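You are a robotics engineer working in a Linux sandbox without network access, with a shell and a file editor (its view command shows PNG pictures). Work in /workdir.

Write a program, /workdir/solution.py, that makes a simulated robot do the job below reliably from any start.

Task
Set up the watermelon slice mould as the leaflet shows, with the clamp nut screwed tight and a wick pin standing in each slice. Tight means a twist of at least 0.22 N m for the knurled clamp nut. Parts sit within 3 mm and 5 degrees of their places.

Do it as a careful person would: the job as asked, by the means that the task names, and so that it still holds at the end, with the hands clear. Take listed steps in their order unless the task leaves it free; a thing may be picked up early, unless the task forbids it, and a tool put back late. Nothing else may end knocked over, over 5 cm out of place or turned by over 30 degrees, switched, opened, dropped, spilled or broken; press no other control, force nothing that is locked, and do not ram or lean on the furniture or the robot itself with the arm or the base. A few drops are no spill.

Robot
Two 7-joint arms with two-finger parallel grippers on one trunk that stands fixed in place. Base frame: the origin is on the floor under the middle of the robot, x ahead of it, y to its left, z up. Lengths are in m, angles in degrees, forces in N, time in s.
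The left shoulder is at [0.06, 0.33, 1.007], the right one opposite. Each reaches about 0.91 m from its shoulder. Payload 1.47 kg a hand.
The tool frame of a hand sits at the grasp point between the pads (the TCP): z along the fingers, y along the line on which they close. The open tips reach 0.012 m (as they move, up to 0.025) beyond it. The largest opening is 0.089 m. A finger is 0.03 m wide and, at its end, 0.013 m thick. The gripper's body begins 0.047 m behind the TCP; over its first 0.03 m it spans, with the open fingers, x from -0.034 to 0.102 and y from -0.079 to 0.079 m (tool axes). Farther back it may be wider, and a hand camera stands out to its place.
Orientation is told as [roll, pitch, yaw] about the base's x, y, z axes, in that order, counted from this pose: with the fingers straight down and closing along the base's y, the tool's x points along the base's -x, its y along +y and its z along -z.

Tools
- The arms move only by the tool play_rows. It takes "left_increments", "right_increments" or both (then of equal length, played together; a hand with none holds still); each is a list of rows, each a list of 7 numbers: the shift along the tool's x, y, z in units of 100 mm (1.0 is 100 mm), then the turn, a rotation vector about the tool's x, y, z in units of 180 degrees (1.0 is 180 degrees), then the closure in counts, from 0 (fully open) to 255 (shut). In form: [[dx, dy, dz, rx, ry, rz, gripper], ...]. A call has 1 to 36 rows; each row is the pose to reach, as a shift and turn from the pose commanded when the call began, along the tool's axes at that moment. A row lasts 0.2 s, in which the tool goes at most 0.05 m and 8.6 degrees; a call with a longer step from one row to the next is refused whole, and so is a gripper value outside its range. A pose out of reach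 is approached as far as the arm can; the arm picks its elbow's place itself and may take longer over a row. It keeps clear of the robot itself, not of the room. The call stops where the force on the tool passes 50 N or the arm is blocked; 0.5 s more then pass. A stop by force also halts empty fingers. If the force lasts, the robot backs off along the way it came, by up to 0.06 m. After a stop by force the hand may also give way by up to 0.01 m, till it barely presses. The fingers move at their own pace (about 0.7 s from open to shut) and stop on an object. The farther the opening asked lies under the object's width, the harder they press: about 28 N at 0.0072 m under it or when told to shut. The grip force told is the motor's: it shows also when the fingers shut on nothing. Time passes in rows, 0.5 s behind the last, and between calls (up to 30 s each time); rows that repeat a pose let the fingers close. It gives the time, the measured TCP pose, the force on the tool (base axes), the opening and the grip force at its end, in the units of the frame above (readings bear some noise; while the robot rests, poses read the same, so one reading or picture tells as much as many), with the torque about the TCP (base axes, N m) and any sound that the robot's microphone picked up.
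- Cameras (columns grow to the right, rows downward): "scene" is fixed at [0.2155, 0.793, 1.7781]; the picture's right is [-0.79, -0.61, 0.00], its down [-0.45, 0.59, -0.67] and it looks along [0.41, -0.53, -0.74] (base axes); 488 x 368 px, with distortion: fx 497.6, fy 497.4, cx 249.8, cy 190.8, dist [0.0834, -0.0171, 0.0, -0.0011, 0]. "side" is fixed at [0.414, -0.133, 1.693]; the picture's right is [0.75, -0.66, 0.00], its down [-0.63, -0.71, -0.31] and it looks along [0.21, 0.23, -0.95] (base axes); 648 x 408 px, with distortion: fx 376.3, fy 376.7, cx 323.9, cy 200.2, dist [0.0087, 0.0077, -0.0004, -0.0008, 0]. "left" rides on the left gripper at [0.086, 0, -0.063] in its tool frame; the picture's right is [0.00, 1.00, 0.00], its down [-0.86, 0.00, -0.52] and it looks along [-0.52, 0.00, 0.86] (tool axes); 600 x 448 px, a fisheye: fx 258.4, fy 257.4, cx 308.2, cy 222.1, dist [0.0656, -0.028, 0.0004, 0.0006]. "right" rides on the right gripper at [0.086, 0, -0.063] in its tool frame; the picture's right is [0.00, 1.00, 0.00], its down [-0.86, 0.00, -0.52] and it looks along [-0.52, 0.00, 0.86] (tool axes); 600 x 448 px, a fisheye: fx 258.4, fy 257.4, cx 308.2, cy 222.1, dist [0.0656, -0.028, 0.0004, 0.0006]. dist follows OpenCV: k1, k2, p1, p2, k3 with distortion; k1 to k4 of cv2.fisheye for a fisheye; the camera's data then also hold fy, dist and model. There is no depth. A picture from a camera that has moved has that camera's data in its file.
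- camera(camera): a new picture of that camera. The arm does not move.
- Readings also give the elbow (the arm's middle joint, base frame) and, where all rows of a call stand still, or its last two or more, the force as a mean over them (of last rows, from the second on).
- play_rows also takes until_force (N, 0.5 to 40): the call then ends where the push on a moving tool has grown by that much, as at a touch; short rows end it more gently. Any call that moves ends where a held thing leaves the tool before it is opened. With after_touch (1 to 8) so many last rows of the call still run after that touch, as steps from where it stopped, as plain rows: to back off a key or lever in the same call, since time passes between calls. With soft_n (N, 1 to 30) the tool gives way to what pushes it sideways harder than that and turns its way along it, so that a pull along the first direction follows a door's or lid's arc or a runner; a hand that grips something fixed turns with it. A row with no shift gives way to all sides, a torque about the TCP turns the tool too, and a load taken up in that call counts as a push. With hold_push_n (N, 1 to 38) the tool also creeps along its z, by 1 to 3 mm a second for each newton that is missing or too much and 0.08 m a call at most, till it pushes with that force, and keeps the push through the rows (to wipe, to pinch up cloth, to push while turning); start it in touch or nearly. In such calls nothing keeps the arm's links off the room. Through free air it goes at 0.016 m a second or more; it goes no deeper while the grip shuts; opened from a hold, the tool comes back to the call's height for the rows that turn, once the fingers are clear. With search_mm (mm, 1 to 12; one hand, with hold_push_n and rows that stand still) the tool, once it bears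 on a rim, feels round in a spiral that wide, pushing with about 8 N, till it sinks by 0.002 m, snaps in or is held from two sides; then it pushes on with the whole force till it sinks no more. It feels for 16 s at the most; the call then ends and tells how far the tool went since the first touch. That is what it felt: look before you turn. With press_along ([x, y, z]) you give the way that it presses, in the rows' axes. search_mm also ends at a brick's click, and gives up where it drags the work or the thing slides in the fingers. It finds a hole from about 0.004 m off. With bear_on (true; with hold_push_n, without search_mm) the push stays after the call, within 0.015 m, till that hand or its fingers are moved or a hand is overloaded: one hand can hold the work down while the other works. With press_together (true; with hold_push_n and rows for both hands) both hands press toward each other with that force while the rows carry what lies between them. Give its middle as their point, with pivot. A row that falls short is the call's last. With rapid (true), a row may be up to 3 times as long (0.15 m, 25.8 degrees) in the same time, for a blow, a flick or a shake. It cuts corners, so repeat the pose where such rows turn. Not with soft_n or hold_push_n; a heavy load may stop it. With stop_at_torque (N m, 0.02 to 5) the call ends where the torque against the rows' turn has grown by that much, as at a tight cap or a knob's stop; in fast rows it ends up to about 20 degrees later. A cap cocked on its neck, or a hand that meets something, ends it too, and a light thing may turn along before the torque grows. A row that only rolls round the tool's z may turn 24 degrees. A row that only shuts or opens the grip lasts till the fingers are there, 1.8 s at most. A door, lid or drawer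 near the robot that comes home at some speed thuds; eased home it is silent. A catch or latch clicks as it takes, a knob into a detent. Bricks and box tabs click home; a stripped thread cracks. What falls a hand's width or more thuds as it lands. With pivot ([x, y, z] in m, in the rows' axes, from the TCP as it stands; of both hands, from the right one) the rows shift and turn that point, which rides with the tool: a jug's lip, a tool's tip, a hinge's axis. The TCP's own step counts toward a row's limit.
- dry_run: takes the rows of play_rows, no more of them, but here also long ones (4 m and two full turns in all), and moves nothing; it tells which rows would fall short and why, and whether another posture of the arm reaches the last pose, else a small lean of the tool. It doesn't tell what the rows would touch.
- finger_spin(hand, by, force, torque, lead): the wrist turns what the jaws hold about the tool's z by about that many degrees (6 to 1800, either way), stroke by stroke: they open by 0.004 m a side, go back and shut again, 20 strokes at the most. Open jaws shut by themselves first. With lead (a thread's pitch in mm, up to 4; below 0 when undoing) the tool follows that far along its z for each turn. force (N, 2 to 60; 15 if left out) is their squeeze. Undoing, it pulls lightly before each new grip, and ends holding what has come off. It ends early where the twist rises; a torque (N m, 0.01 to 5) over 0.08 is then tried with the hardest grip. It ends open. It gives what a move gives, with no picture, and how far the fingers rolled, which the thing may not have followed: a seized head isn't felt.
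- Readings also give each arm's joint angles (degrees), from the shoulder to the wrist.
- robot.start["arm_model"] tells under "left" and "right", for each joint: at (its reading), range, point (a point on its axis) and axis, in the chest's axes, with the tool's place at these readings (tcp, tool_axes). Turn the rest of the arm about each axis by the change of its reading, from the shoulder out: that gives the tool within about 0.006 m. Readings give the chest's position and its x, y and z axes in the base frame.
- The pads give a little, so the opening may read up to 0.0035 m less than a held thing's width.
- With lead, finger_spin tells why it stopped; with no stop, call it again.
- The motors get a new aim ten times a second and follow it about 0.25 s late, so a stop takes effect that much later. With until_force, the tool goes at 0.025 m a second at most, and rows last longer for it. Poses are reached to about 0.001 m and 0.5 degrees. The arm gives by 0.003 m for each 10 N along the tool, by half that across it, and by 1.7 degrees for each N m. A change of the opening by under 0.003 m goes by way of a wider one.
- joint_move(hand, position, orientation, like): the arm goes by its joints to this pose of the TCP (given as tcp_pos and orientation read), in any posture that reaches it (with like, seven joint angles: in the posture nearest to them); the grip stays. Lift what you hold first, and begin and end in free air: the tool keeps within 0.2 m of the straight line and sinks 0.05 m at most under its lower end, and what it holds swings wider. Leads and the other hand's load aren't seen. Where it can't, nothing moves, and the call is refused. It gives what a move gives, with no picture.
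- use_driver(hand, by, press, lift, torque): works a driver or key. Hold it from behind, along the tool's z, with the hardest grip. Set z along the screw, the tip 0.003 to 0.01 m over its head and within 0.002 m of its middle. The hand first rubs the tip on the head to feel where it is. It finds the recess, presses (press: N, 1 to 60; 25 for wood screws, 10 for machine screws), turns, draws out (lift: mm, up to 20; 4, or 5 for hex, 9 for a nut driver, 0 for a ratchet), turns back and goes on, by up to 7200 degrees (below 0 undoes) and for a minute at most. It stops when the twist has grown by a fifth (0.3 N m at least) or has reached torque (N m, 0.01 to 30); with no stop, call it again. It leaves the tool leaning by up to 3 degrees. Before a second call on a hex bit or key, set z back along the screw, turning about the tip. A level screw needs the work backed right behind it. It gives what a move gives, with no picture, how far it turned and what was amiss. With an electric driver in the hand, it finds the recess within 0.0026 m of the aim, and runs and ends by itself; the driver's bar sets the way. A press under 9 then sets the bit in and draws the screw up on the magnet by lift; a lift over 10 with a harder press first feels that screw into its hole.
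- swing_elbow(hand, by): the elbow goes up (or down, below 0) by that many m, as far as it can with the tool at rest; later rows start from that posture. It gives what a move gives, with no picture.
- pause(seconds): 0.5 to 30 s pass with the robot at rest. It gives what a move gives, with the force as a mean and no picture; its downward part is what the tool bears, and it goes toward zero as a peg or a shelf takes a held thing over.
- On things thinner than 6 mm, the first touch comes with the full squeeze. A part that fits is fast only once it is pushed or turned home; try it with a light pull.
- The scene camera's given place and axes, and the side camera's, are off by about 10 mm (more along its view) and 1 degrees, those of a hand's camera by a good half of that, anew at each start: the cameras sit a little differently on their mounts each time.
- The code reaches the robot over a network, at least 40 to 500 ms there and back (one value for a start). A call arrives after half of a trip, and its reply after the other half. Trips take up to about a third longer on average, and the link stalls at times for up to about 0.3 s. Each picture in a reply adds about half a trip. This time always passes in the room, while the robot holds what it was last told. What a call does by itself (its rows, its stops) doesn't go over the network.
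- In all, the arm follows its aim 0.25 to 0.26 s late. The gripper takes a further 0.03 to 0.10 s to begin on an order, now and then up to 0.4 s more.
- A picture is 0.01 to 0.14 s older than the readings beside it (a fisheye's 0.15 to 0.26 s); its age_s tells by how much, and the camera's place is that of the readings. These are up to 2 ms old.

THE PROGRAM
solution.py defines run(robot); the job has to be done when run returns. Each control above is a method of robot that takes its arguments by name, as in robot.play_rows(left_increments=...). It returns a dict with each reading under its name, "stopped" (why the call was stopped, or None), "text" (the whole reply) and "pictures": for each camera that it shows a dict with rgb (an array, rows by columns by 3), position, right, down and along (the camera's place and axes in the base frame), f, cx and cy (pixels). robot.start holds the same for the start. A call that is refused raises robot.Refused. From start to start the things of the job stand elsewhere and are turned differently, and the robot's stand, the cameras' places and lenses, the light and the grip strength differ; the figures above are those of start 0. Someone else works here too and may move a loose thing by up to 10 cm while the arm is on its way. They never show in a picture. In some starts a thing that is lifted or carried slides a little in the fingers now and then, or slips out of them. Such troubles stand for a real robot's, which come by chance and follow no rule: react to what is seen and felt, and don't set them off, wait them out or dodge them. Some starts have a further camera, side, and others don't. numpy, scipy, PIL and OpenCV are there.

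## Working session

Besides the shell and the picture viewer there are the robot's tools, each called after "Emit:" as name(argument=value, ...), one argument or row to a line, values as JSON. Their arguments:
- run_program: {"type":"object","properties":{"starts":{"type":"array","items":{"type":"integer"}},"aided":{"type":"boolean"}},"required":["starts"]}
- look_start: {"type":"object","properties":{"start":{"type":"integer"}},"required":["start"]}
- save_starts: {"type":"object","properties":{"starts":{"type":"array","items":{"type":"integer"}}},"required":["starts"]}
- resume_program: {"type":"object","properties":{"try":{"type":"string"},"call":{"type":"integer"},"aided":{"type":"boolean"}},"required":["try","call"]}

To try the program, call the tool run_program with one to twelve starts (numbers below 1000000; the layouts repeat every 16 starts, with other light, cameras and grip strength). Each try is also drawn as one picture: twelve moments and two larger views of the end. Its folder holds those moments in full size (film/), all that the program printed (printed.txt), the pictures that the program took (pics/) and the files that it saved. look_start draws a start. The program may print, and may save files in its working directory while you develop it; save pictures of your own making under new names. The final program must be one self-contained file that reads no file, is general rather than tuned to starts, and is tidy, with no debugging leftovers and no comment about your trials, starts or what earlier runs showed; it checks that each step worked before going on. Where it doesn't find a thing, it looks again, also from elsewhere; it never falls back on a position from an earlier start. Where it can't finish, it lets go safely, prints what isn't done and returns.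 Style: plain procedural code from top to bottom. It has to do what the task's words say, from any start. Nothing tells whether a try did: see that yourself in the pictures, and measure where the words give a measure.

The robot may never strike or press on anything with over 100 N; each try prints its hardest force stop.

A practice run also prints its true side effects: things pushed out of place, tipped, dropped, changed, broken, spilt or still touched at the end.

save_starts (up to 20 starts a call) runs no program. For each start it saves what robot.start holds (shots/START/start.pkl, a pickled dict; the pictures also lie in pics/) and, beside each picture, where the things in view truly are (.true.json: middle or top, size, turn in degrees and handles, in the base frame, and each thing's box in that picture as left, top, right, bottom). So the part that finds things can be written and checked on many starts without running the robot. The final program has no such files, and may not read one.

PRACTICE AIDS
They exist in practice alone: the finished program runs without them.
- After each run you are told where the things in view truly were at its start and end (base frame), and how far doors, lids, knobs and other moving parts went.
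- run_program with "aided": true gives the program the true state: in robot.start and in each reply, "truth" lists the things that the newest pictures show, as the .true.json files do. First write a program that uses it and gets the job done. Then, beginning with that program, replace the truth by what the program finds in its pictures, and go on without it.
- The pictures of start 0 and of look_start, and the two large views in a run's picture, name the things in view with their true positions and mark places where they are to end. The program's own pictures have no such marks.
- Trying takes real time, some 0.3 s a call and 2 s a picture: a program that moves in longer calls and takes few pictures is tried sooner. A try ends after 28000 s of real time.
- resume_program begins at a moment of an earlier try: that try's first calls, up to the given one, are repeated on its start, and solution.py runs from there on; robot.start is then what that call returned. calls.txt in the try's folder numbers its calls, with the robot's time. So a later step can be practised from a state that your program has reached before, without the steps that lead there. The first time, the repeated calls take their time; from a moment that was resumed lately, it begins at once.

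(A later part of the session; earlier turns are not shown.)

```bash
cd /workdir; wc -l src/*.py; cat src/1_motion.py src/2_camera.py
```

```text
  270 src/1_motion.py
  238 src/2_camera.py
  318 src/3_things.py
  207 src/4_planner.py
  422 src/5_job.py
 1455 total
"""Set up the watermelon slice mould: core, six dividers, clamp nut, six wick pins.

The hand cameras are calibrated on the rim of the pan. Each part is found by fitting
its outline, taken with a grasp that keeps the hand clear of everything else, and
felt into its place. A part that is moved, slides or falls is found and taken again.

Lengths are in m, angles in degrees. A pose is a 4 x 4 matrix; that of a part has its
origin in the middle of the part's foot, with z pointing to its top.
"""
import functools
import itertools
import math

import cv2
import numpy as np
from scipy import ndimage
from scipy.optimize import least_squares, minimize
from scipy.spatial.transform import Rotation


class Setback(Exception):
    """A step has not worked."""


# ---------------------------------------------------------------- poses

UP = np.array([0.0, 0.0, 1.0])
FINGERS_DOWN = np.diag([-1.0, 1.0, -1.0, 1.0])
inverse = np.linalg.inv
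length = np.linalg.norm


def pose_at(place=(0, 0, 0), angles=(0, 0, 0)):
    pose = np.eye(4)
    pose[:3, :3] = Rotation.from_euler("xyz", angles, degrees=True).as_matrix()
    pose[:3, 3] = place
    return pose


def tool_at(place, angles):
    return pose_at(place, angles) @ FINGERS_DOWN


def level(angle):
    """The level unit vector with this heading."""
    return np.array([math.cos(math.radians(angle)), math.sin(math.radians(angle)), 0.0])


def heading(vector):
    return math.degrees(math.atan2(vector[1], vector[0]))


def lean(pose):
    return math.degrees(math.acos(np.clip(pose[2, 2], -1, 1)))


def apply(pose, points):
    return np.asarray(points) @ pose[:3, :3].T + pose[:3, 3]


def shifted(pose, by):
    pose = pose.copy()
    pose[:3, 3] += by
    return pose


def turned(pose, vector, about):
    """The pose turned by a rotation vector (degrees) about a point."""
    turn = np.eye(4)
    turn[:3, :3] = Rotation.from_rotvec(np.radians(vector)).as_matrix()
    turn[:3, 3] = about - turn[:3, :3] @ about
    return turn @ pose


def grid(*axes):
    return np.stack(np.meshgrid(*axes, indexing="ij"), -1)


def box(x, y, z, step=1.0):
    """Points on the faces of a box; its corners alone if no step is given."""
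    points = grid(*[np.linspace(a, b, max(2, round((b - a) / step) + 1)) for a, b in (x, y, z)])
    on_face = np.ones(points.shape[:3], bool)
    on_face[1:-1, 1:-1, 1:-1] = False
    return points[on_face]


def cylinder(radius, low, high):
    return np.array([radius * level(a) + z * UP for z in (low, high) for a in range(0, 360, 15)])


# ---------------------------------------------------------------- the arms

SIDE = {"left": 1, "right": -1}
OTHER = {"left": "right", "right": "left"}
WIDEST = 0.0887
ROBOT = {}      # the link to the robot
NOW = {}        # the newest readings
FRAME = {}      # poses of the pan, the board, the room and both tools
AIM = {}        # the commanded pose of each tool
OPENING = {}    # the commanded opening of each gripper
ADRIFT = set()  # hands whose commanded pose is known only roughly, after a stop


def read(reply):
    NOW.update(reply)
    for hand in SIDE:
        FRAME[hand] = tool_at(NOW[hand + "_tcp_pos"], NOW[hand + "_orientation"])
    return reply


def call(control, **arguments):
    robot = ROBOT["link"]
    try:
        return read(getattr(robot, control)(**arguments))
    except robot.Refused as refusal:
        raise Setback(f"{control} was refused: {refusal}") from None


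def shoulder(hand):
    return np.array([0.06, 0.33 * SIDE[hand], 1.007])


def bearing(hand, place):
    return heading(place - shoulder(hand))


def angles_of(hand, pose):
    """Roll, pitch and yaw of a tool, the yaw counted from the end stop of the wrist."""
    start = bearing(hand, pose[:3, 3])
    roll = heading([-pose[2, 2], pose[2, 1]])
    pitch = heading([math.hypot(pose[0, 0], pose[1, 0]), pose[2, 0]])
    return np.array([roll, pitch, start + (heading(-pose[:, 0]) - start) % 360])


def arm_posture(hand, poses):
    """With the elbow up: the span from shoulder to wrist (straight at 0.649 m) and the three angles of the wrist."""
    def unit(vectors):
        return vectors / length(vectors, axis=-1, keepdims=True)

    def dot(a, b):
        return (a * b).sum(-1, keepdims=True)

    x, y, z, place = np.moveaxis(poses[..., :3, :], -1, 0)
    flange = place - 0.2468 * z - shoulder(hand)
    crank = -unit(flange * [1, 1, 0])
    for _ in range(3):
        wrist = flange + 0.076 * crank
        span, out = length(wrist, axis=-1, keepdims=True), unit(wrist * [1, 1, 0])
        slope = np.arcsin(wrist[..., 2:] / span) - np.arccos(np.minimum(1, (0.0347 + span ** 2) / (0.7024 * span)))
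        forearm = np.cos(slope - 0.2225) * out + np.sin(slope - 0.2225) * UP
        crank = unit(dot(forearm, z) * z - forearm)
    sideways = np.cross(UP, out)
    angles = (np.arctan2(dot(z, sideways), dot(z, np.cross(sideways, forearm))), np.arccos(dot(forearm, z)),
              np.arctan2(dot(crank, y), -dot(crank, x)))
    return span[..., 0], *(np.degrees(angle[..., 0]) for angle in angles)


def stretch(hand, pose):
    return arm_posture(hand, pose)[0]


def within_reach(hand, pose, about, limit):
    """The pose, leaning out about a point as far as the reach of the arm demands."""
    while stretch(hand, pose) > limit and pose[2, 2] < -0.5:
        pose = turned(pose, -0.5 * level(bearing(hand, about) + 90), about)
    return pose


def drawn_in(hand, pose):
    """The pose, shifted toward the shoulder as far as the reach of the arm demands."""
    return shifted(pose, -max(0, stretch(hand, pose) - 0.645) * level(bearing(hand, pose[:3, 3])))


def steps_between(hand, start, end, step):
    a, b = angles_of(hand, start), angles_of(hand, end)
    way = end[:3, 3] - start[:3, 3]
    count = max(1, math.ceil(max(length(way) / step, np.abs(b - a).sum() / 8.4) - 1e-6))
    return [drawn_in(hand, tool_at(start[:3, 3] + share * way, a + share * (b - a)))
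            for share in np.arange(1, count) / count] + [end]


def row_to(hand, pose):
    change = inverse(AIM[hand]) @ pose
    turn = Rotation.from_matrix(change[:3, :3]).as_rotvec() / math.pi
    return [float(v) for v in (*change[:3, 3] * 10, *turn, 255 * (1 - OPENING[hand] / WIDEST))]


def lose_aim():
    for hand in SIDE:
        AIM[hand] = FRAME[hand]
        ADRIFT.add(hand)


def move(hand, *way, opening=None, step=0.04, rest=0, **stops):
    """Go through these poses. Tells whether one of the stops asked for ended the move."""
    if opening is not None:
        OPENING[hand] = opening
    poses = [AIM[hand]]
    for pose in way:
        poses += steps_between(hand, poses[-1], pose, step)
    poses = poses[1 if way else 0:] + poses[-1:] * rest
    while poses:
        rows = [row_to(hand, pose) for pose in poses[:36]]
        rows = list(itertools.takewhile(lambda row: length(row[3:6]) < 0.94, rows))
        reply = call("play_rows", **{hand + "_increments": rows}, **stops)
        end, poses = poses[len(rows) - 1], poses[len(rows):]
        if reply["stopped"] and "on the row" in reply["stopped"]:
            line = end[:3, 3] - AIM[hand][:3, 3]
            share = (FRAME[hand] - AIM[hand])[:3, 3] @ line / max(line @ line, 1e-12)
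            AIM[hand] = shifted(AIM[hand], share * line)
            return True
        if reply["stopped"] or length((FRAME[hand] - end)[:3, 3]) > 0.02:
            lose_aim()
            if stops and "asked" in (reply["stopped"] or ""):
                return True
            raise Setback(reply["stopped"] or f"the {hand} hand fell short")
        AIM[hand] = end
    return False


def swing(hand, pose):
    """Go by the joints, into the posture with the elbow up. This also makes the aim exact."""
    roll, pitch, yaw = (float(a) for a in angles_of(hand, pose))
    toward = bearing(hand, pose[:3, 3])
    _, twist, bend, spin = (float(value) for value in arm_posture(hand, pose))
    posture = [-SIDE[hand] * toward, 35, 0, 85, -SIDE[hand] * twist, bend, -SIDE[hand] * spin]
    reply = call("joint_move", hand=hand, position=pose[:3, 3].tolist(),
                 orientation=[roll, pitch, (yaw + 180) % 360 - 180], like=posture)
    if reply["stopped"]:
        lose_aim()
        raise Setback(reply["stopped"])
    AIM[hand] = pose
    ADRIFT.discard(hand)


def raised(pose, height):
    """The pose lifted, if need be, to this height over the board."""
    return shifted(pose, max(0, FRAME["pan"][2, 3] + height - pose[2, 3]) * UP)


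def lift_elbow(hand):
    """Bring back an elbow that has drifted sideways, toward the wall or the other arm."""
    sideways = level(bearing(hand, apply(FRAME[hand], -0.2468 * UP)) + 90)
    if abs((NOW[hand + "_elbow"] - shoulder(hand)) @ sideways) > 0.05 or abs(NOW[hand + "_joint angles"][2]) > 35:
        call("swing_elbow", hand=hand, by=0.2)
        dbg("  elbow", NOW[hand + "_joint angles"], ((FRAME[hand] - AIM[hand])[:3, 3] * 1000).round(1))  #dev


def go(hand, pose, opening=None, height=0.13, rest=2):
    """Up, across and down, clear of everything on the board."""
    way = [drawn_in(hand, raised(AIM[hand], height)), drawn_in(hand, raised(pose, height)), pose]
    if hand in ADRIFT or opening is not None and way[0][2, 3] > AIM[hand][2, 3]:
        move(hand, way.pop(0))
    lift_elbow(hand)
    if hand in ADRIFT:
        swing(hand, AIM[hand])
    move(hand, *way, opening=opening, rest=rest)


def park(hand):
    pose = tool_at([0.47, FRAME["pan"][1, 3] + 0.36 * SIDE[hand], FRAME["pan"][2, 3] + 0.24], [0, 0, 180])
    if length((AIM[hand] - pose)[:3, 3]) > 0.02:
        go(hand, pose, rest=0)


def travel(hand, pose, opening=None):
    park(OTHER[hand])
    go(hand, pose, opening)


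# ---------------------------------------------------------------- the hand cameras

CAMERA_AT = np.array([0.086, 0, -0.063])
CAMERA_AXES = np.array([[0, -0.8556, -0.5176], [1, 0, 0], [0, -0.5176, 0.8556]])
MOUNT = {hand: np.zeros(6) for hand in SIDE}    # shift (m) and turn (rad) of each camera on its hand
BALANCE = {hand: np.ones(3) for hand in SIDE}   # gains that take the colour cast out


def look(hand):
    """A picture, with all that is needed to use it later."""
    picture = ROBOT["link"].camera(camera=hand)["pictures"][hand]
    shot = dict(picture, hand=hand, tool=FRAME[hand], rgb=picture["rgb"].astype(np.float32))
    shot["clear"] = clear_view(shot, NOW[hand + "_grip_width"])
    return shot


def camera_of(shot):
    """Place and axes of the camera."""
    mount = MOUNT[shot["hand"]]
    axes = shot["tool"][:3, :3] @ CAMERA_AXES @ cv2.Rodrigues(mount[3:])[0]
    return apply(shot["tool"], CAMERA_AT + mount[:3]), axes


def lens(shot, angle):
    return np.polyval([*shot["dist"][3::-1], 1], angle * angle)


def project(shot, points):
    eye, axes = camera_of(shot)
    x, y, z = np.moveaxis((points - eye) @ axes, -1, 0)
    off_axis = np.hypot(x, y) + 1e-12
    angle = np.minimum(np.arctan2(off_axis, z), 1.45)
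    scale = angle * lens(shot, angle) / off_axis
    return np.stack([shot["cx"] + shot["f"] * scale * x, shot["cy"] + shot["fy"] * scale * y], -1)


def rays(shot, pixels):
    """Lines of sight, in the camera's axes."""
    x, y = (pixels[..., 0] - shot["cx"]) / shot["f"], (pixels[..., 1] - shot["cy"]) / shot["fy"]
    angle = radius = np.hypot(x, y) + 1e-12
    for _ in range(6):
        angle = radius / lens(shot, angle)
    return np.stack([x / radius * np.sin(angle), y / radius * np.sin(angle), np.cos(angle)], -1)


def meet_level(shot, sight, z):
    eye, axes = camera_of(shot)
    way = sight @ axes.T
    return eye + way * (z - eye[2]) / way[:, 2:]


def sample(image, pixels):
    where = np.resize(pixels, (pixels.size // 512 + 1, 256, 2)).astype(np.float32)
    values = cv2.remap(image, where, None, cv2.INTER_LINEAR).reshape(-1, *image.shape[2:])
    return values[:pixels.size // 2].reshape(pixels.shape[:-1] + image.shape[2:])


def paint(image, pixels, value):
    cv2.fillConvexPoly(image, cv2.convexHull(np.round(pixels * 8).astype(np.int32)), value, shift=3)


def tip_reach(opening):
    """How far the finger tips stand out beyond the TCP."""
    return np.interp(opening, [0.033, 0.046, 0.067, 0.089], [0.025, 0.0233, 0.0193, 0.012])


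def clear_view(shot, opening):
    """1 where the picture shows the room, 0 on the gripper and outside the lens."""
    v, u = np.indices(shot["rgb"].shape[:2])
    clear = (np.hypot(u - shot["cx"], v - shot["cy"]) < 1.12 * shot["f"]).astype(np.float32)
    clear[:2] = clear[-2:] = 0
    pad, tip = opening / 2, tip_reach(opening)
    finger = [box((-0.016, 0.016), (pad - 0.0005, pad + 0.009), (tip - 0.039, tip + 0.001), 0.01),
              box((-0.01, 0.01), (pad, pad + 0.015), (tip - 0.039, tip + 0.001), 0.01),
              box((-0.021, 0.021), (pad - 0.002, pad + 0.024), (tip - 0.05, tip - 0.027), 0.01),
              box((-0.022, 0.022), (pad - 0.004, pad + 0.045), (-0.06, tip - 0.042), 0.01)]
    body = box((-0.03, 0.034), (-0.075, 0.075), (-0.06, -0.046), 0.01)
    for piece in [body] + finger + [points * [1, -1, 1] for points in finger]:
        paint(clear, project(shot, apply(shot["tool"], piece)), 0)
    return clear


def view_pose(hand, target, tilt, spin, distance, aside=0.0):
    """A tool pose whose camera has the target in front of it."""
    sight = CAMERA_AXES @ [aside, -0.2, 1]
    pose = tool_at((0, 0, 0), [0, tilt, bearing(hand, target) + 180 + spin])
    pose = shifted(pose, target - apply(pose, CAMERA_AT + distance * sight / length(sight)))
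    return raised(within_reach(hand, pose, target, 0.625), 0.1)


def view(hand, target, *how):
    travel(hand, view_pose(hand, target, *how))
    return look(hand)


# ---------------------------------------------------------------- the pan

RIM_RADIUS, RIM_HEIGHT, PAN_FLOOR = 0.0772, 0.047, 0.015
GLARE = {"rim": 0.0}    # how much larger the bright rim looks than it is
MAT_COLOUR = np.array([0.82, 1.0, 0.92])
CALIBRATION_VIEWS = [(35, -95, 0.19), (5, -60, 0.17), (10, 0, 0.26, 0.45), (8, 0, 0.19, -0.45), (35, 95, 0.19)]


def level_grid(middle, half, step):
    across = np.arange(-round(half / step), round(half / step) + 1) * step
    return middle + grid(across, across, [0.0])[:, :, 0]


def rings(middle, angles, radii):
    return middle + np.array([level(a) for a in angles])[:, None] * np.asarray(radii)[:, None]


def ring_scores(shot, image, places, step, radius, faint):
    """How well a bright disc of this radius, round each place of a level grid, fits an image."""
    pixels = project(shot, places)
    slopes = np.gradient(cv2.GaussianBlur(sample(image, pixels), (0, 0), 1.2))
    weight = sample(shot["clear"], pixels) / (np.hypot(*slopes) + faint)
    around = level_grid(np.zeros(3), radius + 3 * step, step)
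    distance = length(around, axis=2) + 1e-9
    ring = np.exp(-0.5 * ((distance - radius) / step) ** 2)
    return -sum(cv2.filter2D(slopes[i] * weight, -1, ring * around[..., i] / distance / ring.sum(),
                             borderType=cv2.BORDER_CONSTANT) for i in (0, 1))


def search_rim(shots, middle, half, heights, step):
    """Score and middle of the best rim near a place. Several pictures may disagree a little."""
    best = (-1.0, middle)
    for height in heights:
        places = level_grid(middle + height * UP, half + RIM_RADIUS, step)
        scores = [ring_scores(shot, np.log(shot["rgb"].min(2) + 20), places, step, RIM_RADIUS, 0.02) for shot in shots]
        score = np.mean([ndimage.maximum_filter(s, 3 * len(shots) - 2) for s in scores], 0)
        if score.max() > best[0]:
            best = score.max(), places.reshape(-1, 3)[score.argmax()]
    return best


def slot_heading(shot, middle, near):
    """The heading of the pan, within 30 degrees of near, from the six slots in its wall."""
    angles = near + np.arange(0, 360, 0.5)
    pixels = project(shot, rings(middle, angles, np.linspace(0.071, 0.073, 4)))
    pale = np.log(sample(shot["rgb"].min(2), pixels).mean(1) + 20)
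    seen = ndimage.gaussian_filter1d(sample(shot["clear"], pixels).min(1), 8, mode="wrap") > 0.97
    dip = ndimage.gaussian_filter1d(pale, 10, mode="wrap") - ndimage.gaussian_filter1d(pale, 2, mode="wrap")
    return angles[np.clip(dip * seen, 0, 0.15).reshape(6, -1).sum(0).argmax()] - 30


def rim_edge(shot, middle, reach):
    """Lines of sight to the outer edge of the rim."""
    pixels = project(shot, rings(middle, range(0, 360, 3), RIM_RADIUS + np.arange(-reach, reach, 0.0001)))
    colours = sample(shot["rgb"], pixels)
    fall = -ndimage.gaussian_filter1d(colours.min(2), 5, axis=1, order=1, mode="nearest")
    line, at = np.arange(len(fall)), fall.argmax(1)
    inner = colours[line, np.maximum(at - 12, 0)]
    good = (at > 4) & (at < fall.shape[1] - 5) & (fall[line, at] > 0.9) & (inner.min(1) > 0.72 * inner.max(1))
    good &= sample(shot["clear"], pixels).min(1) > 0.99
    return rays(shot, pixels[line, at][good])


def rim_slots(shot, middle, yaw, reach):
    """Lines of sight to the middles of the wall slots, and their angles in the pan."""
    across = np.arange(-reach - 0.006, reach + 0.006, 0.0001)[:, None, None]
    found, angles = [], []
    for angle in range(30, 360, 60):
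        strip = rings(middle, [yaw + angle], np.linspace(0.0712, 0.0724, 4)) + across * level(yaw + angle + 90)
        pixels = project(shot, strip)
        pale = sample(shot["rgb"].min(2), pixels).mean(1)
        slope = ndimage.gaussian_filter1d(pale, 4, order=1, mode="nearest")
        pair = np.minimum(-slope[:-46], slope[46:])
        at = pair.argmax() + 23
        if pair.max() < 0.5 or sample(shot["clear"], pixels).min() < 0.99 or not 45 < at < len(pale) - 45:
            continue
        dark = pale[at - 15:at + 15].min()
        sides = [np.flatnonzero(run <= dark + 0.6 * (np.median(run[-12:]) - dark))
                 for run in (pale[at:at + 45], pale[at:at - 45:-1])]
        if all(len(side) for side in sides) and 25 < sides[0][-1] + sides[1][-1] < 68:
            found.append(pixels[at + (sides[0][-1] - sides[1][-1]) // 2].mean(0))
            angles.append(angle)
    return rays(shot, np.reshape(found, (-1, 2))), np.array(angles)


def rim_marks(shot, middle, yaw, reach):
    return (rim_edge(shot, middle, reach), *rim_slots(shot, middle, yaw, reach))


def rim_misfit(shot, marks, middle, yaw):
    edge, slots = (meet_level(shot, sight, middle[2]) - middle for sight in marks[:2])
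    angles = np.radians(yaw + marks[2])
    return np.r_[(length(edge, axis=1) - RIM_RADIUS - GLARE["rim"]) / 0.0006,
                 (slots[:, 1] * np.cos(angles) - slots[:, 0] * np.sin(angles)) / 0.0004]


def calibrate(shots, rough):
    """Work out where the pan is and how the cameras sit, from pictures of its rim."""
    def misfit(x):
        MOUNT.update(left=x[:6], right=x[6:12])
        GLARE["rim"] = x[16]
        parts = [rim_misfit(shot, found, x[12:15], math.degrees(x[15])) for shot, found in zip(shots, marks)]
        return np.concatenate(parts + [x[:12] / 0.011, [x[16] / 0.0002]])

    middles = [search_rim([shot], rough, 0.03, np.arange(-0.03, 0.031, 0.005), 0.0015)[1] for shot in shots]
    yaw = np.median([slot_heading(shot, middle, 0) for shot, middle in zip(shots, middles)])
    marks = [rim_marks(shot, middle, yaw, 0.004) for shot, middle in zip(shots, middles)]
    x = np.r_[np.zeros(12), np.median(middles, 0), math.radians(yaw), 0]
    for _ in range(3):
        x = least_squares(misfit, x, loss="soft_l1", x_scale=1e-3).x
        errors = misfit(x)
        marks = [rim_marks(shot, x[12:15], math.degrees(x[15]), 0.002) for shot in shots]
    FRAME["pan"] = pose_at(x[12:15] - RIM_HEIGHT * UP, [0, 0, math.degrees(x[15])])
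    for hand in SIDE:
        mat = apply(FRAME["pan"], box((0.11, 0.19), (-0.25, 0.25), (0, 0), 0.01))
        colours = np.vstack([sample(shot["rgb"], project(shot, mat))[sample(shot["clear"], project(shot, mat)) > 0.99]
                             for shot in shots if shot["hand"] == hand])
        BALANCE[hand] = MAT_COLOUR / np.median(colours / (colours[:, 1:2] + 1e-6), 0)
    return (np.abs(errors) < 0.7).sum() > 70 * len(shots)


def track_pan(shot):
    """Follow the pan, which lies loose on the board. Tells whether it was seen."""
    middle, yaw = apply(FRAME["pan"], RIM_HEIGHT * UP), heading(FRAME["pan"][:, 0])
    for search in (0, 0.12):
        if search:
            score, middle = search_rim([shot], middle, search, [0], 0.0015)
            yaw = slot_heading(shot, middle, yaw)
            if score < 0.4:
                break
        x = np.zeros(3)
        for reach in (0.004, 0.002):
            marks = rim_marks(shot, middle + [x[0], x[1], 0], yaw + x[2], reach)
            fit = least_squares(lambda x: np.r_[rim_misfit(shot, marks, middle + [x[0], x[1], 0], yaw + x[2]),
                                                x / [0.002, 0.002, 0.6]],
                                x, loss="cauchy", f_scale=0.7, x_scale=[1e-3, 1e-3, 1])
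            x = fit.x
        if (np.abs(fit.fun) < 0.8).sum() > 30:
            FRAME["pan"] = pose_at(middle + [x[0], x[1], -RIM_HEIGHT], [0, 0, yaw + x[2]])
            return True
    return False
```

```bash
cd /workdir; cat src/3_things.py
```

```text
# ---------------------------------------------------------------- the things of the job

# Convex pieces. The first piece of a part is the one that shows its colour best.
SHAPES = {
    "core": [cylinder(0.0167, 0, 0.032)],
    "divider": [box((-0.03, 0.03), (-0.001, 0.001), (0, 0.032)), box((-0.012, 0.012), (-0.001, 0.001), (0.032, 0.048))],
    "nut": [cylinder(0.016, 0.02, 0.038), cylinder(0.019, 0, 0.003), cylinder(0.008, 0.003, 0.02)],
    "pin": [cylinder(0.006, 0.049, 0.06)],
    "board": [box((-0.02, 0.06), (0.11, 0.32), (0, 0.0145)), box((-0.065, 0.025), (-0.286, -0.144), (0, 0.019))],
}
DESK = -0.009
ROUND_THE_BOARD = [
    box((-0.5, 0.6), (-0.8, 0.8), (DESK, DESK)),
    box((-0.105, 0.205), (-0.35, 0.35), (DESK, 0)),
    box((-0.6, 0.6), (-0.8, -0.57), (0, 0.6)),      # the wall beside the desk
    *[box((0.23 + 0.012 * k, 0.5), (-0.4, 0.4), (0, 0.012 + 0.021 * k)) for k in range(12)],    # the leaflet
]
PAN_PIECES = [
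    cylinder(0.075, 0, PAN_FLOOR), cylinder(0.006, 0, 0.058),
    *[rings(RIM_HEIGHT * UP, [a, a + 15], [0.0703, 0.0778]).reshape(-1, 3) for a in range(0, 360, 15)],
]
STORES = {
    "divider": [pose_at((0.02, 0.125 + 0.036 * k, 0)) for k in range(6)],
    "pin": [pose_at((x, y, 0)) for y in (-0.16, -0.215, -0.27) for x in (0.01, -0.05)],
}
SEATS = {
    "core": [pose_at(PAN_FLOOR * UP, [0, 0, 30])],
    "divider": [pose_at(0.0425 * level(a) + PAN_FLOOR * UP, [0, 0, a]) for a in (270, 330, 30, 90, 210, 150)],
    "nut": [pose_at(0.0547 * UP)],
    "pin": [pose_at(0.048 * level(a) + 0.005 * UP) for a in (60, 120, 0, 180, 300, 240)],
}
BOARD = {"kind": "board"}
PARTS = []      # each has its kind and seat, the frame that it is on, its pose in that frame, and the grasps that failed


def pose_of(part):
    return FRAME[part["on"]] @ part["pose"]


def note_pose(part, frame, pose):
    part.update(on=frame, pose=inverse(FRAME[frame]) @ pose)


def middle_of(kind, pose):
    return apply(pose, SHAPES[kind][0].mean(0))


def pieces_of(kind, pose):
    return [apply(pose, piece) for piece in SHAPES[kind]]


def surroundings(part):
    """The convex pieces of everything that lies on the desk, but for this part."""
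    pieces = [apply(FRAME["board"], piece) for piece in ROUND_THE_BOARD]
    pieces += [apply(FRAME["pan"], piece) for piece in PAN_PIECES]
    if part is not BOARD:
        pieces += pieces_of("board", FRAME["board"])
    for other in PARTS:
        if other is not part and other["on"] in ("pan", "board", "room"):
            pieces += pieces_of(other["kind"], pose_of(other))
    return pieces


def map_cell(points):
    return (points[..., :2] - [0.1, -0.9]) / 0.0015


def height_map(part):
    heights = np.zeros((1200, 800), np.float32)
    for piece in sorted(surroundings(part), key=lambda piece: piece[:, 2].max()):
        paint(heights, map_cell(piece), float(piece[:, 2].max()))
    return heights


def ground(heights, points):
    cell = np.clip(np.round(map_cell(points)).astype(int), 0, [799, 1199])
    return heights[cell[..., 1], cell[..., 0]]


def in_sight(shot, points, heights):
    way = camera_of(shot)[0] - points
    way /= length(way, axis=-1, keepdims=True)
    seen = sample(shot["clear"], project(shot, points)) > 0.99
    for distance in np.r_[0.002:0.04:0.002, 0.04:0.1:0.003]:
        probe = points + distance * way
        seen &= probe[..., 2] > ground(heights, probe)
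    return seen


# ---------------------------------------------------------------- seeing parts

# How far a pose may be off: three shifts, then three turns.
STANDING = np.array([0.006, 0.006, 0, 0, 0, 6])
SLOTTED = np.array([0.0002, 0.0002, 0.0001, 3, 3, 0.2])
SEATED = np.array([0.0005, 0.0005, 0.002, 3, 3, 1])
ANYHOW = np.array([0.01, 0.01, 0.01, 20, 20, 20])


def belonging(shot, kind):
    """For each pixel, from 0 to 1, how clearly it has the colour of this kind of thing."""
    if kind not in shot:
        r, g, b = np.moveaxis(np.log(cv2.GaussianBlur(shot["rgb"], (0, 0), 0.7) * BALANCE[shot["hand"]] + 8), 2, 0)
        red, yellow = r - g, g - b
        dark = np.percentile(g[shot["clear"] > 0], 70) - g
        margins = {"core": [(red - yellow - 0.22) / 0.25],
                   "divider": [(yellow - red - 0.52) / 0.35, (0.04 - red) / 0.15],
                   "pin": [(yellow - 0.6) / 0.35, (red + 0.04) / 0.15],
                   "nut": [(dark - 0.45) / 0.25, (0.15 - abs(red)) / 0.08, (0.17 - abs(yellow)) / 0.08],
                   "board": [(red - 0.05) / 0.2, (yellow - 0.15) / 0.15, (0.7 - yellow) / 0.2]}[kind]
        shot[kind] = np.clip(0.5 + np.min(margins, 0), 0, 1).astype(np.float32)
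    return shot[kind]


def contour(shot, piece):
    """Points all round the outline of a convex piece, as the camera sees it."""
    eye, axes = camera_of(shot)
    local = (piece - eye) @ axes
    order = cv2.convexHull(np.float32(1000 * local[:, :2] / np.maximum(local[:, 2:], 0.01)), returnPoints=False)[:, 0]
    corners = piece[np.r_[order, order[0]]]
    along = np.r_[0, np.cumsum(length(np.diff(project(shot, corners), axis=0), axis=1))]
    marks = np.linspace(0, along[-1], max(8, round(along[-1] / 1.5)), endpoint=False)
    return np.stack([np.interp(marks, along, corners[:, i]) for i in range(3)], -1)


def silhouette(shot, pieces):
    mask = np.zeros(shot["clear"].shape, np.float32)
    for piece in pieces:
        paint(mask, project(shot, contour(shot, piece)), 1)
    return mask


def look_alikes(shot, part):
    """Where the picture shows other known parts of the same kind."""
    others = [other for other in PARTS if other["kind"] == part["kind"] and other is not part and other["on"]]
    mask = silhouette(shot, [piece for other in others for piece in pieces_of(other["kind"], pose_of(other))])
    return cv2.dilate(mask, np.ones((3, 3)))


def outline_edges(shot, kind, pose, heights, others, reach):
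    """Visible points of a part's outline, their outward directions, and how far out the picture has the edge."""
    pieces = pieces_of(kind, pose)
    loops = [contour(shot, piece) for piece in pieces]
    along = np.vstack([np.roll(project(shot, loop), -1, 0) - np.roll(project(shot, loop), 1, 0) for loop in loops])
    outward = along[:, ::-1] * [1, -1] / (length(along, axis=1, keepdims=True) + 1e-9)
    points = np.vstack(loops)
    outside = project(shot, points) + 2.5 * outward
    usable = (sample(silhouette(shot, pieces) + others, outside) < 0.5) & (sample(shot["clear"], outside) > 0.99)
    usable &= in_sight(shot, points, heights)
    points, outward = points[usable], outward[usable]
    offsets = np.arange(-reach - 2, reach + 2.1, 0.2)
    pixels = project(shot, points)[:, None] + offsets[:, None] * outward[:, None]
    ends = -5 * ndimage.gaussian_filter1d(sample(belonging(shot, kind), pixels), 4, 1, 1, mode="nearest")
    ends *= ndimage.minimum_filter1d(sample(shot["clear"], pixels), 15, 1) * (np.abs(offsets) <= reach + 0.5)
    rough = offsets[(ends * (1 - 0.5 * np.abs(offsets) / (reach + 2))).argmax(1)]
    sharpness = length(ndimage.gaussian_filter1d(sample(shot["rgb"], pixels), 3, 1, 1, mode="nearest"), axis=2)
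    edge = offsets[(sharpness * np.exp(-0.5 * ((offsets - rough[:, None]) / 1.3) ** 2)).argmax(1)]
    return points, outward, np.where(ends.max(1) > 0.1, edge, np.nan)


def matches(shots, part, pose):
    """For each picture: the visible points of the outline, and the share of them that it bears out."""
    heights = height_map(part)
    edges = [outline_edges(shot, part["kind"], pose, heights, look_alikes(shot, part), 3)[2] for shot in shots]
    return np.array([(len(edge), (np.abs(edge) < 1.3).sum() / max(1, len(edge))) for edge in edges])


def fit(shots, part, pose, spread, reaches=(10, 5, 3, 2), about=None):
    """The pose near this one whose outline fits the pictures best. The spread is in the axes of about."""
    def changed(x):
        return about @ pose_at(x[:3] * spread[:3], x[3:] * spread[3:]) @ inverse(about) @ pose

    def misfit(x):
        now = changed(x)
        errors = np.concatenate([((project(shot, apply(now, points)) - pixels) * outward).sum(1)
                                 for shot, points, outward, pixels in edges]) / tolerance
        return np.r_[np.sign(errors) * np.sqrt(np.log1p(errors ** 2)) * 0.5, x]

    about = pose if about is None else about
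    heights, others, x = height_map(part), [look_alikes(shot, part) for shot in shots], np.zeros(6)
    for reach in reaches:
        edges, tolerance = [], 0.3 * reach
        for shot, mask in zip(shots, others):
            points, outward, edge = outline_edges(shot, part["kind"], changed(x), heights, mask, reach)
            points, outward, edge = (values[np.isfinite(edge)] for values in (points, outward, edge))
            edges.append((shot, apply(inverse(changed(x)), points), outward,
                          project(shot, points) + edge[:, None] * outward))
        x = least_squares(misfit, x, max_nfev=6).x
    return changed(x)


def fit_pin(shot, upright):
    """The pose of a pin that leans in its hole, from the bright top of its head; None if that is not seen."""
    r, g, b = np.moveaxis(shot["rgb"] * BALANCE[shot["hand"]], 2, 0)
    places = level_grid(apply(upright, 0.059 * UP), 0.017, 0.0002)
    scores = ring_scores(shot, np.float32(np.minimum(r, g) - 0.7 * b), places, 0.0002, 0.006, 15)
    top = places.reshape(-1, 3)[scores.argmax()]
    if scores.max() < 0.17:
        return None
    return turned(upright, np.degrees(np.cross(UP, top - upright[:3, 3]) / 0.06), upright[:3, 3])


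def fit_core_face(shots, pose):
    """The pose of the core from the grooves and the bore in its top face."""
    face = level_grid(0.032 * UP, 0.018, 0.0006).reshape(-1, 3)
    face = face[length(face[:, :2], axis=1) < 0.018]
    spokes = face @ np.array([level(a) for a in range(0, 360, 30)]).T
    groove = ((spokes[:, ::2] > 0.0123) & (np.abs(np.roll(spokes, 3, 1)[:, ::2]) < 0.0021)).any(1)
    solid = ~groove & (spokes[:, 1::2].max(1) > 0.0066) & (length(face[:, :2], axis=1) < 0.0165)
    redness = [cv2.GaussianBlur(shot["rgb"][..., 0] - shot["rgb"][..., 1], (0, 0), 0.7) for shot in shots]

    def misfit(x):
        points = apply(pose @ pose_at([x[0] / 1000, x[1] / 1000, 0], [0, 0, x[2]]), face)
        seen = [sample(image, project(shot, points)) for shot, image in zip(shots, redness)]
        return np.concatenate([(s - s.mean()) / (s.std() + 1) - (solid - solid.mean()) / solid.std() for s in seen])

    x = min(([0, 0, yaw] for yaw in range(-30, 30, 3)), key=lambda x: length(misfit(x)))
    x = minimize(lambda x: length(misfit(x)), x, method="Nelder-Mead",
                 options={"initial_simplex": x + np.diag([1, 1, 3, 0])[:, :3], "xatol": 0.03}).x
    return pose @ pose_at([x[0] / 1000, x[1] / 1000, 0], [0, 0, x[2]])


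def evidence(shots, part, points):
    """For each point: the pictures that show the part's colour there, less twice those that show none."""
    heights = height_map(part)
    coloured, known = [], []
    for shot in shots:
        pixels, others = project(shot, points), look_alikes(shot, part)
        image = cv2.dilate(belonging(shot, part["kind"]), np.ones((3, 3))) * shot["clear"]
        known.append(sample(cv2.dilate(others, np.ones((3, 3))), pixels) > 0.5)
        coloured.append((sample(image, pixels) > 0.5) & ~known[-1])
    likely = (np.sum(coloured, 0) >= min(2, len(shots))) & (points[..., 2] > ground(heights, points) - 0.001)
    score = np.full(likely.shape, -2.0)
    score[likely] = sum(np.where(yes[likely], 1, -2.0 * ~unsure[likely]) * in_sight(shot, points[likely], heights)
                        for shot, yes, unsure in zip(shots, coloured, known))
    return score


def sightings(shots, part):
    """Places on the desk where the pictures agree on the part's colour, the clearest first."""
    points = apply(FRAME["board"], grid(np.arange(-0.14, 0.24, 0.004), np.arange(-0.56, 0.44, 0.004),
                                        np.arange(DESK + 0.001, 0.075, 0.0045)))
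    score = evidence(shots, part, points)
    labels, count = ndimage.label(score >= 2, np.ones((3, 3, 3)))
    blobs = sorted(range(1, count + 1), key=lambda i: -((score[labels == i] - 1) ** 2).sum())
    return [np.average(points[labels == i], 0, (score[labels == i] - 1) ** 2) for i in blobs[:4]]


def fit_quality(shots, part, pose):
    """From 0 to 1: how well a pose explains both the edges and the colour in the pictures."""
    counts, shares = matches(shots, part, pose).T
    inside = near = 1e-9
    for shot in shots:
        mask = cv2.dilate(silhouette(shot, pieces_of(part["kind"], pose)), np.ones((3, 3)))
        colour = (belonging(shot, part["kind"]) > 0.7) * shot["clear"] * (1 - look_alikes(shot, part))
        inside += (colour * mask).sum()
        near += (colour * cv2.dilate(mask, np.ones((21, 21)))).sum()
    return counts @ shares / (counts.sum() + 20) * inside / near


def search_pose(shots, part, place):
    """The pose of a part that stands, leans or lies about this place, and its quality."""
    kind, across = part["kind"], np.arange(-0.05, 0.0501, 0.002)
    cloud = place + grid(across, across, across)
    score = evidence(shots, part, cloud)
    body = np.vstack([piece.mean(0) + (piece - piece.mean(0)) * share
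                      for piece in SHAPES[kind] for share in (0.3, 0.6, 0.9)]) - SHAPES[kind][0].mean(0)
    spots = np.argwhere(score >= max(2, 0.6 * score.max()))
    spots = spots[::len(spots) // 250 + 1]
    guesses = []
    for tilt in range(0, 181 if len(spots) else 0, 15):
        for yaw in np.linspace(0, 360, max(1, round(20 * math.sin(math.radians(tilt)))), endpoint=False):
            for spin in range(0, 180, 15) if kind == "divider" else [0]:
                pose = pose_at(angles=[0, tilt, yaw]) @ pose_at(angles=[0, 0, spin])
                cells = np.clip(spots[:, None] + np.round(apply(pose, body) / 0.002).astype(int), 0, len(across) - 1)
                worth = score[tuple(cells.T)].mean(0)
                spot = cloud[tuple(spots[worth.argmax()])]
                guesses.append((worth.max(), shifted(pose, spot - middle_of(kind, pose))))
    tried, best = [], (None, 0.0)
    for _, pose in sorted(guesses, key=lambda guess: -guess[0]):
        if len(tried) < 10 and all(length((pose - other)[:3, :3]) > 0.55 for other in tried):
            tried.append(pose)
            pose = fit(shots, part, pose, ANYHOW, (8, 5, 3), pose_at(middle_of(kind, pose)))
            best = max(best, (pose, fit_quality(shots, part, pose)), key=lambda found: found[1])
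    return best




def shaft_scores(shots, part, head, ways):
    """From 0 to 1: how clearly the pictures show a thin shaft that runs from the head in each direction."""
    heights, score, weight = height_map(part), 0, 12
    points = head + ways[:, None] * np.linspace(0.008, 0.054, 24)[:, None]
    for shot in shots:
        image = np.log(cv2.GaussianBlur(shot["rgb"], (0, 0), 0.6) + 15)
        across = np.cross(ways[:, None], points - camera_of(shot)[0])
        across *= 0.003 / (length(across, axis=2, keepdims=True) + 1e-9)
        left, middle, right = (sample(image, project(shot, points + side * across)) for side in (-1, 0, 1))
        ridge = length(middle - (left + right) / 2, axis=2) - length(left - right, axis=2) / 2
        seen = in_sight(shot, points, heights) & (sample(belonging(shot, "pin"), project(shot, points)) < 0.5)
        score, weight = score + (np.tanh(ridge / 0.3) * seen).sum(1), weight + seen.sum(1)
    return score / weight * (points[:, -1, 2] > ground(heights, points[:, -1]) - 0.001)


def search_pin(shots, part, place):
    """The pose of a pin whose head is about this place, and its quality."""
    pose = pose_at(place - 0.0545 * UP)
    ways = np.array([-pose_at(angles=[0, tilt, yaw])[:3, 2] for tilt in range(1, 180, 3)
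                     for yaw in np.arange(0, 360, 3 / math.sin(math.radians(tilt)))])
    for _ in range(3):
        pose = fit(shots, part, pose, ANYHOW * [1, 1, 1, 0, 0, 0])
        head = middle_of("pin", pose)
        scores = shaft_scores(shots, part, head, ways)
        way = ways[scores.argmax()]
        pose = pose_at(head + 0.0545 * way, [0, math.degrees(math.acos(-way[2])), heading(-way)])
        ways = way + level_grid(np.zeros(3), 0.1, 0.008).reshape(-1, 3) @ pose[:3, :3].T
        ways /= length(ways, axis=1, keepdims=True)
    dbg("  pin", scores.max(), fit_quality(shots, part, pose))  #dev
    return pose, min(2.5 * scores.max(), 1.5 * fit_quality(shots, part, pose))
```

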